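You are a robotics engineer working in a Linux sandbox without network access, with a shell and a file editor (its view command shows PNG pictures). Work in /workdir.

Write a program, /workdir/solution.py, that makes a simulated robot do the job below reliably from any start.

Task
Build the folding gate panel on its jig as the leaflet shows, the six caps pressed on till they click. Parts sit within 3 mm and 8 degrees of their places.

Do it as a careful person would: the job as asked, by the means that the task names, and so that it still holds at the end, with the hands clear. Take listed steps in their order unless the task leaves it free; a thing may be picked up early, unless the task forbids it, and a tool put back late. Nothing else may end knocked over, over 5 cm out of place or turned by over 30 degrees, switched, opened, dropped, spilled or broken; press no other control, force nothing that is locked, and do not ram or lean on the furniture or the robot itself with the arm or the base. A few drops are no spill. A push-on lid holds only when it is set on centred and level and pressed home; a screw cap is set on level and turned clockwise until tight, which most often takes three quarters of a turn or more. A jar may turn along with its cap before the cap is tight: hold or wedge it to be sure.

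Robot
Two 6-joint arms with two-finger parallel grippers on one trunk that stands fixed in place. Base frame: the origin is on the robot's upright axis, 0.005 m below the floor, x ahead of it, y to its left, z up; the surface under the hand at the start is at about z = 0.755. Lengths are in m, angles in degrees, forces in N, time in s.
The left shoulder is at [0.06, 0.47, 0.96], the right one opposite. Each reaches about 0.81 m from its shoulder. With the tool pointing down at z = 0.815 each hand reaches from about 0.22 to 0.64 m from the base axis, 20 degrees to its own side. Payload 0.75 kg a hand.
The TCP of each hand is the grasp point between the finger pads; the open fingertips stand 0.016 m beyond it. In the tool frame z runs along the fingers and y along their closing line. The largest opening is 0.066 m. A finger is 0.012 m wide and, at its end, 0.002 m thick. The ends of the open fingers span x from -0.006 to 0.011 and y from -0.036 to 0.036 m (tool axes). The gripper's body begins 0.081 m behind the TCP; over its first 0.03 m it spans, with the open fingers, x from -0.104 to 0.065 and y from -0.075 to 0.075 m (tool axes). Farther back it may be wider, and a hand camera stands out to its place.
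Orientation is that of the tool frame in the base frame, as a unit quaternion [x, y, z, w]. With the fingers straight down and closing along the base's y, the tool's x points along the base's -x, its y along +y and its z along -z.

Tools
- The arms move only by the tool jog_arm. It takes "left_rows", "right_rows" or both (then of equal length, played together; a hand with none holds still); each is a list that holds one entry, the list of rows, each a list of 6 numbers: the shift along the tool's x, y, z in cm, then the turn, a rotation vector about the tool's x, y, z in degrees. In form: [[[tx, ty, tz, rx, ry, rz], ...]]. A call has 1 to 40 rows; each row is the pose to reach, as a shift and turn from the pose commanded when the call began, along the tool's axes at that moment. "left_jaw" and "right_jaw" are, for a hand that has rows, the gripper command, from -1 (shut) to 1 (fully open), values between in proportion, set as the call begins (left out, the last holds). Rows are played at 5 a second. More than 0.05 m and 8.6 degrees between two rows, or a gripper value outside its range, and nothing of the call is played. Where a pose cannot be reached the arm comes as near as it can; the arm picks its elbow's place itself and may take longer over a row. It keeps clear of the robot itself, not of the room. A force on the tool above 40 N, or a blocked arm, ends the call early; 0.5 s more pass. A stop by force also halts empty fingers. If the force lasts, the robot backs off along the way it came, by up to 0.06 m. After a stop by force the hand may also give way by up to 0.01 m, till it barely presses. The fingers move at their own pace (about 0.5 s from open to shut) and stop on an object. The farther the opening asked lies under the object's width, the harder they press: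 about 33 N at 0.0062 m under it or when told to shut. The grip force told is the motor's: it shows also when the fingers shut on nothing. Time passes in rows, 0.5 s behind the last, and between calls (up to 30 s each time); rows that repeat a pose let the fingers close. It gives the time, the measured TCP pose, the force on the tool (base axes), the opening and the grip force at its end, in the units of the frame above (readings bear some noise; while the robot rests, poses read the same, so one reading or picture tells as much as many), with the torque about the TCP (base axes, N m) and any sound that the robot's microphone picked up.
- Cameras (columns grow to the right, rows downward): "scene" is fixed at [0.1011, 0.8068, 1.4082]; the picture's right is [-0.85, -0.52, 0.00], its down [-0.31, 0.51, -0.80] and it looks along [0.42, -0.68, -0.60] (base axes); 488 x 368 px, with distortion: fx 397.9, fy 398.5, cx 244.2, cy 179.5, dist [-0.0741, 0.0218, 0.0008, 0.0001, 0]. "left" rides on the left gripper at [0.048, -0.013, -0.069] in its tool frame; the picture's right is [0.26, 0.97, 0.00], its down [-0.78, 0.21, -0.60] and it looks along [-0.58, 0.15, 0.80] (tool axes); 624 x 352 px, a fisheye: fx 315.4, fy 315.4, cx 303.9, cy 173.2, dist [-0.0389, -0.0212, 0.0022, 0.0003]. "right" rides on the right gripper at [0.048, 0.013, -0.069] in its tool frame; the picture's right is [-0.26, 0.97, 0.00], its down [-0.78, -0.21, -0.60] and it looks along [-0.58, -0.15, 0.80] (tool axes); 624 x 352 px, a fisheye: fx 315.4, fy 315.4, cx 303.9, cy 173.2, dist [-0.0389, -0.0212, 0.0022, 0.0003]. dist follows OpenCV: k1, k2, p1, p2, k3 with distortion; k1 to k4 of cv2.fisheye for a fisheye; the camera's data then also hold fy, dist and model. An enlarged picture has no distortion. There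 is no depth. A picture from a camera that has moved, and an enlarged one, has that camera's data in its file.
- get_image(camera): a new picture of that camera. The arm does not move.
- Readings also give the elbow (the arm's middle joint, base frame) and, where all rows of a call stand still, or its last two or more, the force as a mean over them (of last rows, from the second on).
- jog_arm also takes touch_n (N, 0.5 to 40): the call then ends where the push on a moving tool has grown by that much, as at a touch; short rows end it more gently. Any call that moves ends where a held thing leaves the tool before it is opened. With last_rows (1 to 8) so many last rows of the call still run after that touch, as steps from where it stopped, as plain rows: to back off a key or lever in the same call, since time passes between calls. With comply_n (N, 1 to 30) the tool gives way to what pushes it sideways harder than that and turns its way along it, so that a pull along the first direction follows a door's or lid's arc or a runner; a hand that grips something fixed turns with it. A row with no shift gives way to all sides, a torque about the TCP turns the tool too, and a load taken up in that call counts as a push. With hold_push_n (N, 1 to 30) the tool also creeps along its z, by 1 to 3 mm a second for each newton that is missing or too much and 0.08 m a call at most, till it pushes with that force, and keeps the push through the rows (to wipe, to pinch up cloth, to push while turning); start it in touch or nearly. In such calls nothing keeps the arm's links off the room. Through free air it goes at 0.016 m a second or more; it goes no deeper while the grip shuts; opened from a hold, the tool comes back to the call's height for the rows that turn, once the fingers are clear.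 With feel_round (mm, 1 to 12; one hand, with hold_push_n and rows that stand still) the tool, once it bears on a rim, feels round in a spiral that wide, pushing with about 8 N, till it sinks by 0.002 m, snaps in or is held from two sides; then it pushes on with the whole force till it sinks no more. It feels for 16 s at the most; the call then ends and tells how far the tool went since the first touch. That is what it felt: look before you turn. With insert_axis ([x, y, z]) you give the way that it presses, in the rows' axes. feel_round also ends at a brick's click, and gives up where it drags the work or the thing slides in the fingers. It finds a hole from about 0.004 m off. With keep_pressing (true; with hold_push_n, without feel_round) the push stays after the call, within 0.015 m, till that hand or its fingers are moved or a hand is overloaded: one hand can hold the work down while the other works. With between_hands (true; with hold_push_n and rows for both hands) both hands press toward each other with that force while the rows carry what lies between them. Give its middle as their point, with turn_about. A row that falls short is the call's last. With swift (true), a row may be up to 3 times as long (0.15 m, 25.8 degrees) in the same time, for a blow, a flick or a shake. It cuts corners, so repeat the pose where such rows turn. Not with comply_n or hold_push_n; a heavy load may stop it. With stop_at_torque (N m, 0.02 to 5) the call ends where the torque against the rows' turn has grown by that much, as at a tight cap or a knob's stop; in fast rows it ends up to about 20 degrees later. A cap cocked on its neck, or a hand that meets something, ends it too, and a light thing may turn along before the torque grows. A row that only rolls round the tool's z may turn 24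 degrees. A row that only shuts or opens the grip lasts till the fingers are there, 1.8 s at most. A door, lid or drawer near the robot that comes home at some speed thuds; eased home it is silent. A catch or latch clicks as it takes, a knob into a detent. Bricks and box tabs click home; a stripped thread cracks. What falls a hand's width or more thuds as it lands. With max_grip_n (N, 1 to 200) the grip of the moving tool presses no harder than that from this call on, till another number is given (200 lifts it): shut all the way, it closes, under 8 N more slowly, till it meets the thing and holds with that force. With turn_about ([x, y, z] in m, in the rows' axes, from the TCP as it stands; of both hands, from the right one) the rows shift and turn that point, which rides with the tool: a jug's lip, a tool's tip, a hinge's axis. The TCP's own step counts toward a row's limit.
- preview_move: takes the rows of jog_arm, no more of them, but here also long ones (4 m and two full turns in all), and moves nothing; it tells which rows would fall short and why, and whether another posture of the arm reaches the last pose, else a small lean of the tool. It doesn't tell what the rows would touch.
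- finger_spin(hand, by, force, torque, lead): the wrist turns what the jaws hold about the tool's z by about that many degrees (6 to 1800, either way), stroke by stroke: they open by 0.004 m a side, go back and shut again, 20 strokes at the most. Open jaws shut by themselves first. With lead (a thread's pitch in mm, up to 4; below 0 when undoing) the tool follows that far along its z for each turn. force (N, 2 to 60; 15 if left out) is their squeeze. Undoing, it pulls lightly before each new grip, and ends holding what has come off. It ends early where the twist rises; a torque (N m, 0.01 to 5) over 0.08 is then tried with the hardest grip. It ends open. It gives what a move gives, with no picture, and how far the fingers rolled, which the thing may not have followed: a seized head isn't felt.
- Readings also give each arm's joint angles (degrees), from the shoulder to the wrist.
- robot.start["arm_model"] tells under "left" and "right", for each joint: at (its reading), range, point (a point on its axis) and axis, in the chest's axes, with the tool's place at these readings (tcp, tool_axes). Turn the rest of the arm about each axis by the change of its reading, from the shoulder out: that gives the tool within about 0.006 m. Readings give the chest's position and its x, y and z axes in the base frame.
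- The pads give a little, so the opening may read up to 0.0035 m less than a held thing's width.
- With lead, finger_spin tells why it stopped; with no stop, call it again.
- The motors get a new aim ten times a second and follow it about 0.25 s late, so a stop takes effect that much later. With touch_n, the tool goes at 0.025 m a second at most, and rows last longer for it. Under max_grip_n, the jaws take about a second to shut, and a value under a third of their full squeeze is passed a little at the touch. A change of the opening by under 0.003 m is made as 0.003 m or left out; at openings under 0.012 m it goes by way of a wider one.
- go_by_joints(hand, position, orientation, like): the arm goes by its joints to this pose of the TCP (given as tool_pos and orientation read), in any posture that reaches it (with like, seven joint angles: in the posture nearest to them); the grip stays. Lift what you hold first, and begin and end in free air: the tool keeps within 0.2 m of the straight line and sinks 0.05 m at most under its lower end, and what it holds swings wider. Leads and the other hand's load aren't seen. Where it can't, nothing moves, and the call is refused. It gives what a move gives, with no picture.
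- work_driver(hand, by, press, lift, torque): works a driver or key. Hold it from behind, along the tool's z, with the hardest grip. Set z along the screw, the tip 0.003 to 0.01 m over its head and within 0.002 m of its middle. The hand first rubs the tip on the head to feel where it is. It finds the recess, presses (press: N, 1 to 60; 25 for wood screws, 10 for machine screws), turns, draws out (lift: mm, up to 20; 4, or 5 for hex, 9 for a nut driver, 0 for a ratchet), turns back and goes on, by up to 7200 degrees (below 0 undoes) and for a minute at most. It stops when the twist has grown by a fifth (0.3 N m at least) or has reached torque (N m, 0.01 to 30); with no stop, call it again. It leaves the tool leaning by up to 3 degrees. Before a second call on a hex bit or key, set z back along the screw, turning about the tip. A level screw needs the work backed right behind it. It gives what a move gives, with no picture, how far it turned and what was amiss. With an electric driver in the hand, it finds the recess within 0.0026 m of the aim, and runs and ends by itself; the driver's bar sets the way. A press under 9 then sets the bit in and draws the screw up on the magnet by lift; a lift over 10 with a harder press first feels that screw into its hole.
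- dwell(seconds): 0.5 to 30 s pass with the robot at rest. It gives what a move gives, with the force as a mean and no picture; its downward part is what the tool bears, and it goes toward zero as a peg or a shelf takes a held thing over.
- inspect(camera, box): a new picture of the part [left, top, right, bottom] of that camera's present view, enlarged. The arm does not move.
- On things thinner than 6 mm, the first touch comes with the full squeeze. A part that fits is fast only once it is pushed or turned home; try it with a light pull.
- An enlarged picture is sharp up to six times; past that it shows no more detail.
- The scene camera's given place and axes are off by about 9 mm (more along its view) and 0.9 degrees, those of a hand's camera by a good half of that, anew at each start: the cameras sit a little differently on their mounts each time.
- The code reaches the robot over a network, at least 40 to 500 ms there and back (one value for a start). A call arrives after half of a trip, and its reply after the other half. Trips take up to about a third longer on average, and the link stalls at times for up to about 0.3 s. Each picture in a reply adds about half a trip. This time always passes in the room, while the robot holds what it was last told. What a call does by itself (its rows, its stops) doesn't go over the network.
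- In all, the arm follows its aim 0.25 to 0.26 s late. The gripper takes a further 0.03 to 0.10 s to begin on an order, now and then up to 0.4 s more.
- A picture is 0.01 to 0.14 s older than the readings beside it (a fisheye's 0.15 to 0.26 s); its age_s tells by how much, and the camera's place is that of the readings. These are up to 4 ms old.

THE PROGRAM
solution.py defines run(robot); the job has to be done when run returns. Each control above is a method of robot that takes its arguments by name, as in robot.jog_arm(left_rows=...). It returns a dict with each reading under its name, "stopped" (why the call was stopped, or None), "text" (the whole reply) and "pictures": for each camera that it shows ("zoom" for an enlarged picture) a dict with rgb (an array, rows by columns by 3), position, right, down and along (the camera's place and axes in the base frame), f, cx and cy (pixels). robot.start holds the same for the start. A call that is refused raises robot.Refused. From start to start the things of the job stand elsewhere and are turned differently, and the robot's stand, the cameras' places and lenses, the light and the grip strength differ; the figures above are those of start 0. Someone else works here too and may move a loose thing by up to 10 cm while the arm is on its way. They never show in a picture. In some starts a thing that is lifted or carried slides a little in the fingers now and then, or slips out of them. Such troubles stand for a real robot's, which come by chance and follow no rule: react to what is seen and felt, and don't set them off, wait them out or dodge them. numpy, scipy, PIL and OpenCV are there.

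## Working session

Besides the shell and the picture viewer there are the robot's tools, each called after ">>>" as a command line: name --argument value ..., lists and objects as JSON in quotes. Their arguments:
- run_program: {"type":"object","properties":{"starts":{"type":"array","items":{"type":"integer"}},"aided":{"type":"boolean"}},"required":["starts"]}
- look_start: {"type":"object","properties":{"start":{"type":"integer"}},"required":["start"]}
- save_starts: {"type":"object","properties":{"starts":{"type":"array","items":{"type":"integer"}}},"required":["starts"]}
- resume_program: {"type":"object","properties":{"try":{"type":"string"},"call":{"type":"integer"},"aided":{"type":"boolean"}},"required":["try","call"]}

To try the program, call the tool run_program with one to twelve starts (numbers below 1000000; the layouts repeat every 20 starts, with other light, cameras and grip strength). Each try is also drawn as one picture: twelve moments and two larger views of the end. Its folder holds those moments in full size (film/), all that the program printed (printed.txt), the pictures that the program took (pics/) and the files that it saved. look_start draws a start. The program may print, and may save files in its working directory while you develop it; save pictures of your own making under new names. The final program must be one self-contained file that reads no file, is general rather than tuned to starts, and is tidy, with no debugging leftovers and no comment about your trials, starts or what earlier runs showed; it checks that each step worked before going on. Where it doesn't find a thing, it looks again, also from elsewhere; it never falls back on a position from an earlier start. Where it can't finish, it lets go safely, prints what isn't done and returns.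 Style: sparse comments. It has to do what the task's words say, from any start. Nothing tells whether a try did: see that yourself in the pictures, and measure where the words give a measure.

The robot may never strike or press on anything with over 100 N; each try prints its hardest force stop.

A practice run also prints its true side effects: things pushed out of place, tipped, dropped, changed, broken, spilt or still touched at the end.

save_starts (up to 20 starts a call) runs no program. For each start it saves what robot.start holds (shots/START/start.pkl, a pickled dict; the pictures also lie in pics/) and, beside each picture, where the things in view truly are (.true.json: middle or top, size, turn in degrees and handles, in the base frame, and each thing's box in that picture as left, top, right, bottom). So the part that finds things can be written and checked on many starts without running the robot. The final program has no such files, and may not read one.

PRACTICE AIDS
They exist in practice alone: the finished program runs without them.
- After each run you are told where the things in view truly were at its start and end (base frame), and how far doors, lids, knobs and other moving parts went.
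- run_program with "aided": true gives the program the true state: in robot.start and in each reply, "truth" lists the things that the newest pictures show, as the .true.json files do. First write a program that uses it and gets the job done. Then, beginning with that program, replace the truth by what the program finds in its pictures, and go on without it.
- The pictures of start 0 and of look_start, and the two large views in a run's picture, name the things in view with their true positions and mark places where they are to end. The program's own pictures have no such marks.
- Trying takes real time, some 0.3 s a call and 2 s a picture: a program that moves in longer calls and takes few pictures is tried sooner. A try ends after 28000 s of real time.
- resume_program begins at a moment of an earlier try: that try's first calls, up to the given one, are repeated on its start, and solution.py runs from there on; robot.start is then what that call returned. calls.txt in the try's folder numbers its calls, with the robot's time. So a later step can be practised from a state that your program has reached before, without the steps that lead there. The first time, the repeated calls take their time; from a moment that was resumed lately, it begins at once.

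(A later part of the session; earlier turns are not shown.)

```bash
cd /workdir && ls && wc -l src/*.py && ls runs | tail -8
```

```text
dev
pics
runs
shots
solution.py
src
start0
  302 src/a_geo.py
  238 src/b_vis.py
  309 src/c_arm.py
  460 src/d_map.py
  195 src/e_plan.py
  417 src/f_task.py
 1921 total
026_start20
026_start21
027_start20
027_start37
028_start20
028_start37
029_start3
029_start5006
```

```bash
cd /workdir && cat src/f_task.py
```

```text
# ---------------------------------------------------------------- the job

# Aims toward the shoulder and across. A part that bears on a pin drifts outward, so they begin on the near side.
SEARCH = np.array([[0.4, 0], [0.9, 0], [0.4, 1.1], [0.4, -1.1], [-0.7, 0], [1.8, 0], [0.4, 0]])
HANDY = 660.0


class Slot:
    """A place in the panel: a nest for a post, or the pins (post, end) that a part goes on."""

    def __init__(self, kind, height, *pins):
        self.kind, self.height, self.pins = kind, height, pins
        self.mouth = NEST_TOP - DECK if kind == 'post' else PIN_TOP - height
        self.part, self.done, self.failures = None, False, 0


def leaflet():
    lower, upper = POST_TOP, POST_TOP + LAYER
    return [[Slot('post', 0.0, (post, 0)) for post in (-1, 1, 0)],
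            [Slot('spacer', lower, pin) for pin in ((-1, 1), (1, -1))],
            [Slot('riveted slat', lower, (post, -1), (post + 1, 1)) for post in (-1, 0)],
            [Slot('plain slat', upper, (post, 1), (post + 1, -1)) for post in (-1, 0)],
            [Slot('spacer', upper, pin) for pin in ((-1, -1), (1, 1))],
            [Slot('cap', upper + LAYER, pin) for pin in itertools.product((-1, 0, 1), (-1, 1))]]


def key_points(kind):
    return np.array([[0, -HOLE_Y, 0], [0, HOLE_Y, 0]] if is_bar(kind) else [[0.0, 0, 0]])


def perches(kind, mouth):
    """The ways in which a bar may lie at its seat without being in it."""
    pitches = spin('x', np.array([-mouth, mouth]) / (2 * HOLE_Y))
    return [*raised(pitches, mouth / 2), shift(z=mouth), *on_its_side(kind)]


class Job(Bench):
    def __init__(self, robot):
        super().__init__(robot)
        self.steps = leaflet()

    def post(self, number):
        return next(slot.part for slot in self.steps[0] if slot.pins[0][0] == number)

    def pin(self, post, end):
        """The foot of the post under a pin."""
        feet = apply(self.post(post).pose, [[0, -PIN_Y, 0], [0, PIN_Y, 0]])
        return max(feet, key=lambda foot: end * foot @ self.jig.pose[:3, 1])

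    def guides(self, slot):
        return [self.post(post) for post, end in slot.pins if end]

    def seat(self, slot):
        if slot.kind == 'post':
            return self.jig.pose @ shift(PITCH * slot.pins[0][0], 0, DECK)
        pins = np.array([self.pin(*pin) for pin in slot.pins])
        along = pins[-1] - pins[0]
        return level(*pins.mean(0)[:2], TABLE_Z + DECK + slot.height, np.arctan2(-along[0], along[1]))

    def find(self, arm, part, doubt):
        before = part.pose
        if not self.follow(arm, part, doubt):
            self.lose(part)
            raise Trouble(f'the {part.kind} is not where it should be')
        if norm(untwist(inv(before) @ part.pose)[3:]) > 20 * DEG:
            raise Trouble(f'the {part.kind} lies another way round')

    def lose(self, part):
        self.bodies.remove(part)
        if part.slot:
            part.slot.part, part.slot.done = None, False
        self.leads.append(part.place[:2])

    def take(self, part, arm, grip):
        kind = part.kind
        for opening in (OPEN, AJAR):
            space = Space(self, part, opening)
            (cost,), (stance,), (lift,) = space.options(arm, part.pose, 'take', grip[None])
            if np.isfinite(cost):
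                break
        where = inv(part.pose) @ raised(part.pose @ stance @ grip, lift)

        def goal(height):
            return raised(part.pose @ where, height)
        arm.jaw = 50.0
        self.travel(arm, self.above(arm, goal(0.0), 70))
        self.find(arm, part, 4)
        clear = apply(part.pose, part.solids[0].points)[:, 2].max() - apply(goal(0.0), space.hand)[:, 2].min() + 6
        arm.jaw = opening
        arm.glide(goal(clear), 12, poised=True)
        self.find(arm, part, 2)
        if part.kind != kind:
            raise Trouble('the slat is of the other sort')
        part.failures += 1
        for attempt in range(3):
            if attempt:
                arm.glide(raised(arm.pose(), clear), 6)
            arm.settle(goal(clear), TIPS, 2.5 if opening == OPEN and not attempt else 1.0, 4)
            arm.glide(goal(2.5), 6, poised=True)
            arm.settle(goal(0.0), TIPS, 1.0, 0.8, tries=6)
            if lift > 3 and arm.push < 1.5:
                # A thin part that lies flat is best taken with the fingertips on its support.
                arm.nudge(arm.best_shift(goal(-1.2), TIPS, 1.0)[0], free=False)
            miss = arm.misses(goal(0.0), TIPS)[0]
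            DEV.say('TAKE miss', miss, 'push', arm.push, 'lift', lift)  # DEV
            if norm(miss[:2]) < 2.8 and miss[2] < 2 + attempt:
                break
        else:
            raise Trouble(f'the fingers do not get round the {kind}')
        hold = inv(arm.pose()) @ part.pose @ stance
        arm.set_jaw(0.0, rows=2)
        if not (1.5 < arm.opening < 8 if by_the_pin(grip) else 10 < arm.opening < 19):
            self.lose(part)
            raise Trouble(f'the fingers missed the {kind}')
        if kind == 'post' and 10 < arm.opening < 14.2 and not part.toppled:
            self.let_go(arm)
            self.find(arm, part, 2)
            self.sort_post(arm, *arm.views(WIDE), part)
            raise Trouble('the post lies on its side')
        arm.held, arm.width, part.rides = part, arm.opening, True
        arm.hold = shift(y=-apply(hold @ grip, TIPS[0])[1]) @ hold
        part.moves += 1
        self.rise(arm, 40.0, 8)
        if not self.follow(arm, part, 2):
            raise Trouble(f'the {kind} is not to be made out in the fingers')
        part.failures -= 1

    def above(self, arm, tool, height):
        heights = np.arange(height, 25, -5.0)
        tools = raised(tool, heights)
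        return tools[np.minimum(arm.room(tools), 0).argmax()]

    def put(self, arm, seat, mouth=0.0, guides=()):
        """Brings the held part to its seat, where the guides begin to lead it `mouth` mm higher up."""
        part = arm.held
        turns, extra = stances(part.kind)
        tools = seat() @ turns @ inv(arm.hold)
        cost, lifts = Space(self, part).rate(arm, tools, MOST_DROP[family(part.kind)] + 4, spare=2 * DEG)
        best = np.argmin(cost + extra + 0.1 * np.nan_to_num(abs(arm.joints(tools) - arm.q).max(1)))
        if not np.isfinite(cost[best]):
            raise Trouble(f'the {part.kind} cannot be set down as it is held')
        lowest = lifts[best] + SNAP * (part.kind == 'cap' and mouth > 0)
        aside, depth = np.zeros(2), np.clip(mouth - lowest - 1, 5, 8)

        def goal(height):
            return shift(*aside, height) @ seat() @ turns[best] @ inv(arm.hold), apply(arm.hold, key_points(part.kind))

        def lower(*heights):
            for height in heights + heights[-1:]:
                if arm.push < (5 if part.kind == 'cap' and guides else 2) and arm.misses(*goal(height))[:, 2].min() > 1:
                    arm.nudge(arm.best_shift(*goal(height))[0], free=False)
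                    DEV.say('  DOWN %.1f' % height, arm.misses(*goal(height)).ravel(), 'push', arm.push)  # DEV

        def entered():
            self.follow(arm, part, 1)
            DEV.say('SEEN', arm.misses(*goal(mouth)).ravel())  # DEV
            return arm.misses(*goal(mouth))[:, 2].max() < -0.45 * depth

        def slide_in():
            """Slides a post whose one end is in its nest toward that end."""
            nonlocal aside
            misses = arm.misses(*goal(0.0))
            low, high = np.argsort(misses[:, 2])
            if misses[high, 2] - misses[low, 2] < 2:
                return False
            toward = (low - high) * part.pose[:2, 1]
            aside = toward * np.clip((misses[low, :2] + aside) @ toward + 2.5, 1.0, 4.5)
            tool, ends = goal(0.5)
            arm.nudge(arm.best_shift(tool, np.array([ends[high], ends.mean(0)]))[0], free=False)
            DEV.say('  SLIDE', aside, arm.misses(*goal(0.5)).ravel(), 'push', arm.push)  # DEV
            return True
        approach = goal(0.0)[0]
        if guides and not is_bar(part.kind):
            approach = shift(*-22 * approach[:2, 0] / norm(approach[:2, 0]) * (approach[2, 0] > 0.2)) @ approach
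        self.travel(arm, self.above(arm, approach, 60))
        for guide in guides:
            guide.loosen(3 if not guide.slot else 0.2 if is_bar(part.kind) else 0.6)
        self.follow(arm, part, 1.5)
        if self.jig.astray:
            raise Trouble('the jig is not where it should be')
        DEV.say('  guides', *[untwist(inv(self.jig.pose) @ g.pose)[:2] for g in guides])  # DEV
        arm.clicked = False
        for aside in SEARCH @ spin('z', np.pi + arm.q[0])[:2, :2].T:
            top = max(mouth, lifts[best])
            arm.glide(goal(top + 7)[0], 12, poised=True)
            self.follow(arm, part, 1)
            arm.settle(*goal(top + 3), 0.7 if guides else 0.9 if mouth else 2.5)
            DEV.say('SETTLED', arm.misses(*goal(top + 3)).ravel(), 'play %.2f' % (arm.play[0, 1] / DEG))  # DEV
            if not mouth:
                break
            lower(mouth - 1.5, mouth - depth)
            if arm.clicked or entered() or not guides and any(slide_in() and entered() for _ in range(3)):
                break
            arm.glide(raised(arm.pose(), 6.0), 6)
        else:
            raise Trouble(f'the {part.kind} does not go on')
        lower(*np.arange(lowest - 0.5, max(mouth - depth - 2, lowest), 6)[::-1])

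    def lay(self, arm, pose):
        """Lays the held part down, to be taken again."""
        part = arm.held
        self.put(arm, lambda: pose)
        self.let_go(arm)
        part.pose = pose @ inv(LEANING) if 0.7 < pose[2, 2] < 0.99 else pose
        self.find(arm, part, 2)

    def in_place(self, arm, slot, part, strict=False):
        """Whether a look shows a part at its seat. If not, the part is left where it seemed to be."""
        part.pose = seat = raised(self.seat(slot), SNAP * (part.kind == 'cap' and not slot.done))
        for body in (part, *self.guides(slot)):
            body.loosen(0.6)
        views = arm.views(WIDE, NARROW)
        seen = self.look(arm, 4, views) and max(part.match, self.coloured(arm, views[1], part)) > 0.55
        off = apply(inv(seat) @ part.pose, key_points(part.kind)) - key_points(part.kind)
        DEV.say('PUT %.2f %.2f/%.0f col %.2f' % (part.match, part.detail, part.edges, self.coloured(arm, views[1], part)), off[:, :2].ravel())  # DEV
        if is_bar(part.kind) and min(part.match, part.detail) < 0.7:
            trials = [Body(part.kind, seat @ pose).loosen(2) for pose in perches(part.kind, slot.mouth)]
            wrong = self.try_out(arm, views, trials, 6, part, lambda body: -0.04 if strict else 0.05)
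            if wrong:
                part.pose, part.match = wrong.pose, wrong.match
            if wrong or part.detail < 0.25:
                return False
        return seen and abs(off).max() < 3.5

    def confirm(self, arm, slot, part):
        """Makes sure, if need be from elsewhere, that a part sits where it should."""
        for turn in (None, 0.0, 0.8):
            if turn is not None:
                self.hover(arm, self.seat(slot)[:3, 3], 200, turn)
            if self.in_place(arm, slot, part, strict=not turn):
                return
        if part.slot or part.match < 0.5:
            self.lose(part)
        raise Trouble(f'the {part.kind} does not lie as it should')

    def let_go(self, arm):
        if arm.held:
            arm.held.pose, arm.held.rides = arm.pose() @ arm.hold, False
        arm.held = None
        arm.set_jaw(OPEN, rows=2)
        self.rise(arm, 45.0, 8)
        arm.set_jaw(50.0)

    def carry(self, slot):
        """Brings one part to a slot, or a stage nearer to it. One that lies in the way there comes first."""
        spares, seat = self.spare(slot.kind), self.seat(slot)
        try:
            part, arm, grip, rest = plan(self, [p for p in spares if norm(p.place - seat[:3, 3]) < 25] or spares, seat)
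        except NoWay:
            far = [p for p in spares if p.kind == 'post' and self.way_in(p.place)[1] > HANDY + 60 and not p.toppled]
            if far:
                return self.rake(min(far, key=lambda post: self.way_in(post.place)[1]))
            self.daring = 2 * DEG
            raise
        if arm.seen_at is None:
            return self.ready(arm)
        self.take(part, arm, grip)
        if rest is not None:
            return self.lay(arm, rest)
        self.put(arm, lambda: self.seat(slot), slot.mouth, self.guides(slot))
        if slot.kind == 'cap' and not arm.clicked:
            arm.press(arm.hold[:3, 3])
        self.let_go(arm)
        if slot.kind == 'cap' and arm.clicked:
            part.pose = self.seat(slot)
        else:
            self.confirm(arm, slot, part)
        slot.part, part.slot, slot.done = part, slot, slot.kind != 'cap' or arm.clicked
        DEV.say('DONE', slot.kind, slot.pins)  # DEV

    def way_in(self, place):
        """The direction from a place to the nearest shoulder, and how far off that is."""
        way = (SHOULDER[self.nearest_arm(place).hand] - place) * [1, 1, 0]
        return way / norm(way), norm(way)

    def rake(self, post):
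        """Draws a post nearer that lies out of reach, with the hole of a slat slipped over its pin."""
        pin = min(([0, y, PIN_TOP - 10] for y in (-PIN_Y, PIN_Y)), key=lambda p: self.way_in(apply(post.pose, p))[1])
        inward, distance = self.way_in(apply(post.pose, pin))
        pull, slats = shift(*inward * np.clip(distance - HANDY, 50, 150)), self.spare('slat')
        if not slats:
            raise Trouble('no slat is at hand to reach the post with')

        def seat(yaw):
            return level(*apply(post.pose, pin), yaw) @ shift(y=HOLE_Y)
        planner = Planner(self, slats[0])
        yaw = min(np.arctan2(-inward[0], inward[1]) + np.arange(-60, 61, 5) * DEG,
                  key=lambda yaw: (planner.costs(seat(yaw), 'fit') + planner.costs(pull @ seat(yaw), 'lay')).min())
        slat, arm, grip, rest = plan(self, slats, seat(yaw))
        home = slat.pose
        self.take(slat, arm, grip)
        if rest is None:
            self.put(arm, lambda: seat(yaw), 10.0, [post])
            post.pose = pull @ post.pose
            self.lose(post)
            arm.glide(pull @ arm.pose(), 6)
            self.rise(arm, 40.0, 8)
        self.lay(arm, home if rest is None else rest)

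    def press_home(self, slot):
        """Presses on a cap with the shut fingertips till it clicks."""
        cap = slot.part
        arm, where, point = plan_press(self, cap)

        def goal(height):
            return raised(cap.pose @ where, height), point[None]
        arm.jaw = 50.0
        self.travel(arm, self.above(arm, goal(0.0)[0], 30))
        if not self.in_place(arm, slot, cap):
            return self.confirm(arm, slot, cap)
        arm.jaw = 0.0
        arm.glide(goal(6.0)[0], 6, poised=True)
        arm.settle(*goal(4.0), 1.3, 2.0)
        arm.clicked = False
        for height in (0.0, -2.5):
            if arm.push < 1.5:
                arm.nudge(arm.best_shift(*goal(height))[0], free=False)
                DEV.say('  DOWN %.1f' % height, arm.misses(*goal(0.0)).ravel(), 'push', arm.push)  # DEV
        try:
            arm.press(point)
        finally:
            if arm.clicked:
                slot.done, cap.pose = True, level(*cap.place[:2], self.seat(slot)[2, 3])
        self.rise(arm, 45.0, 12)
        arm.jaw = 50.0
        if not slot.done:
            raise Trouble('the cap did not click')

    def lay_down(self, arm):
        """Gets rid of a part after a mishap: at a free place, or else on what lies under it."""
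        part = arm.held
        part.failures += 1
        space = Space(self, part)
        try:
            self.rise(arm)
            tools = stances(part.kind)[0] @ inv(arm.hold)
            poses = [pose @ attitude for pose in rests(self, part) for attitude in (np.eye(4), *on_its_side(part.kind))]
            rest = min(poses, default=part.pose, key=lambda pose: space.rate(arm, pose @ tools, 4)[0].min()
                       + norm(pose[:3, 3] - part.place) / 200)
            self.lay(arm, rest)
        finally:
            if arm.holding:
                points = apply(arm.pose(), np.r_[space.hand, apply(arm.hold, part.solids[0].points)])
                arm.glide(raised(arm.pose(), 1 + (space.relief.under(points) - points[:, 2]).max()), 8)
                self.let_go(arm)
                self.lose(part)

    def empty_hands(self):
        for arm in self.arms:
            part = arm.held
            if arm.holding:
                self.lay_down(arm)
            elif arm.jaw < 50:
                if part:
                    part.pose = arm.pose() @ arm.hold
                    self.lose(part)
                self.let_go(arm)

    def next_slot(self, step):
        """The far places come first, while there is still room to lay parts down on the way."""
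        tray = next(self.all(tray)[0] for tray in TRAYS if step[0].kind in STOCK[tray])
        shoulder = SHOULDER[self.nearest_arm(tray.place).hand]
        return max([slot for slot in step if not slot.done],
                   key=lambda slot: (-(slot.failures // 3), bool(slot.part), norm(self.seat(slot)[:3, 3] - shoulder)))

    def fill(self, step):
        kind, last = step[0].kind, None
        for _ in range(10 + 5 * len(step)):
            slot = None
            try:
                self.empty_hands()
                if not any(slot.part and not slot.done for slot in step):
                    self.survey(kind)
                DEV.checkpoint(self)  # DEV
                slot = self.next_slot(step)
                if slot.part:
                    self.press_home(slot)
                else:
                    self.carry(slot)
            except Trouble as trouble:
                if str(trouble) != last:
                    print(f'Trying again: {trouble}.')
                last = str(trouble)
                DEV.say('TROUBLE', trouble)  # DEV
                if slot:
                    slot.failures += 1
            if all(slot.done for slot in step):
                return
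        raise Trouble(f'a {kind} could not be fitted')

    def build(self):
        for step in self.steps:
            if not all(slot.done for slot in step):  # DEV
                self.fill(step)  # DEV
            continue  # DEV
            self.fill(step)

    def withdraw(self):
        for step in [self.empty_hands] + [lambda arm=arm: self.park(arm) for arm in self.arms]:
            try:
                step()
            except Trouble as trouble:
                print(f'While withdrawing: {trouble}.')


def run(robot):
    job = Job(robot)
    try:
        job.build()
    except Trouble as trouble:
        print(f'Giving up: {trouble}.')
    job.withdraw()
    left = [slot.kind for slot in itertools.chain(*job.steps) if not slot.done]
    print('Not fitted: ' + ', '.join(f'{left.count(kind)} x {kind}' for kind in PARTS if kind in left)
          if left else 'The panel is built and all six caps have clicked.')
```

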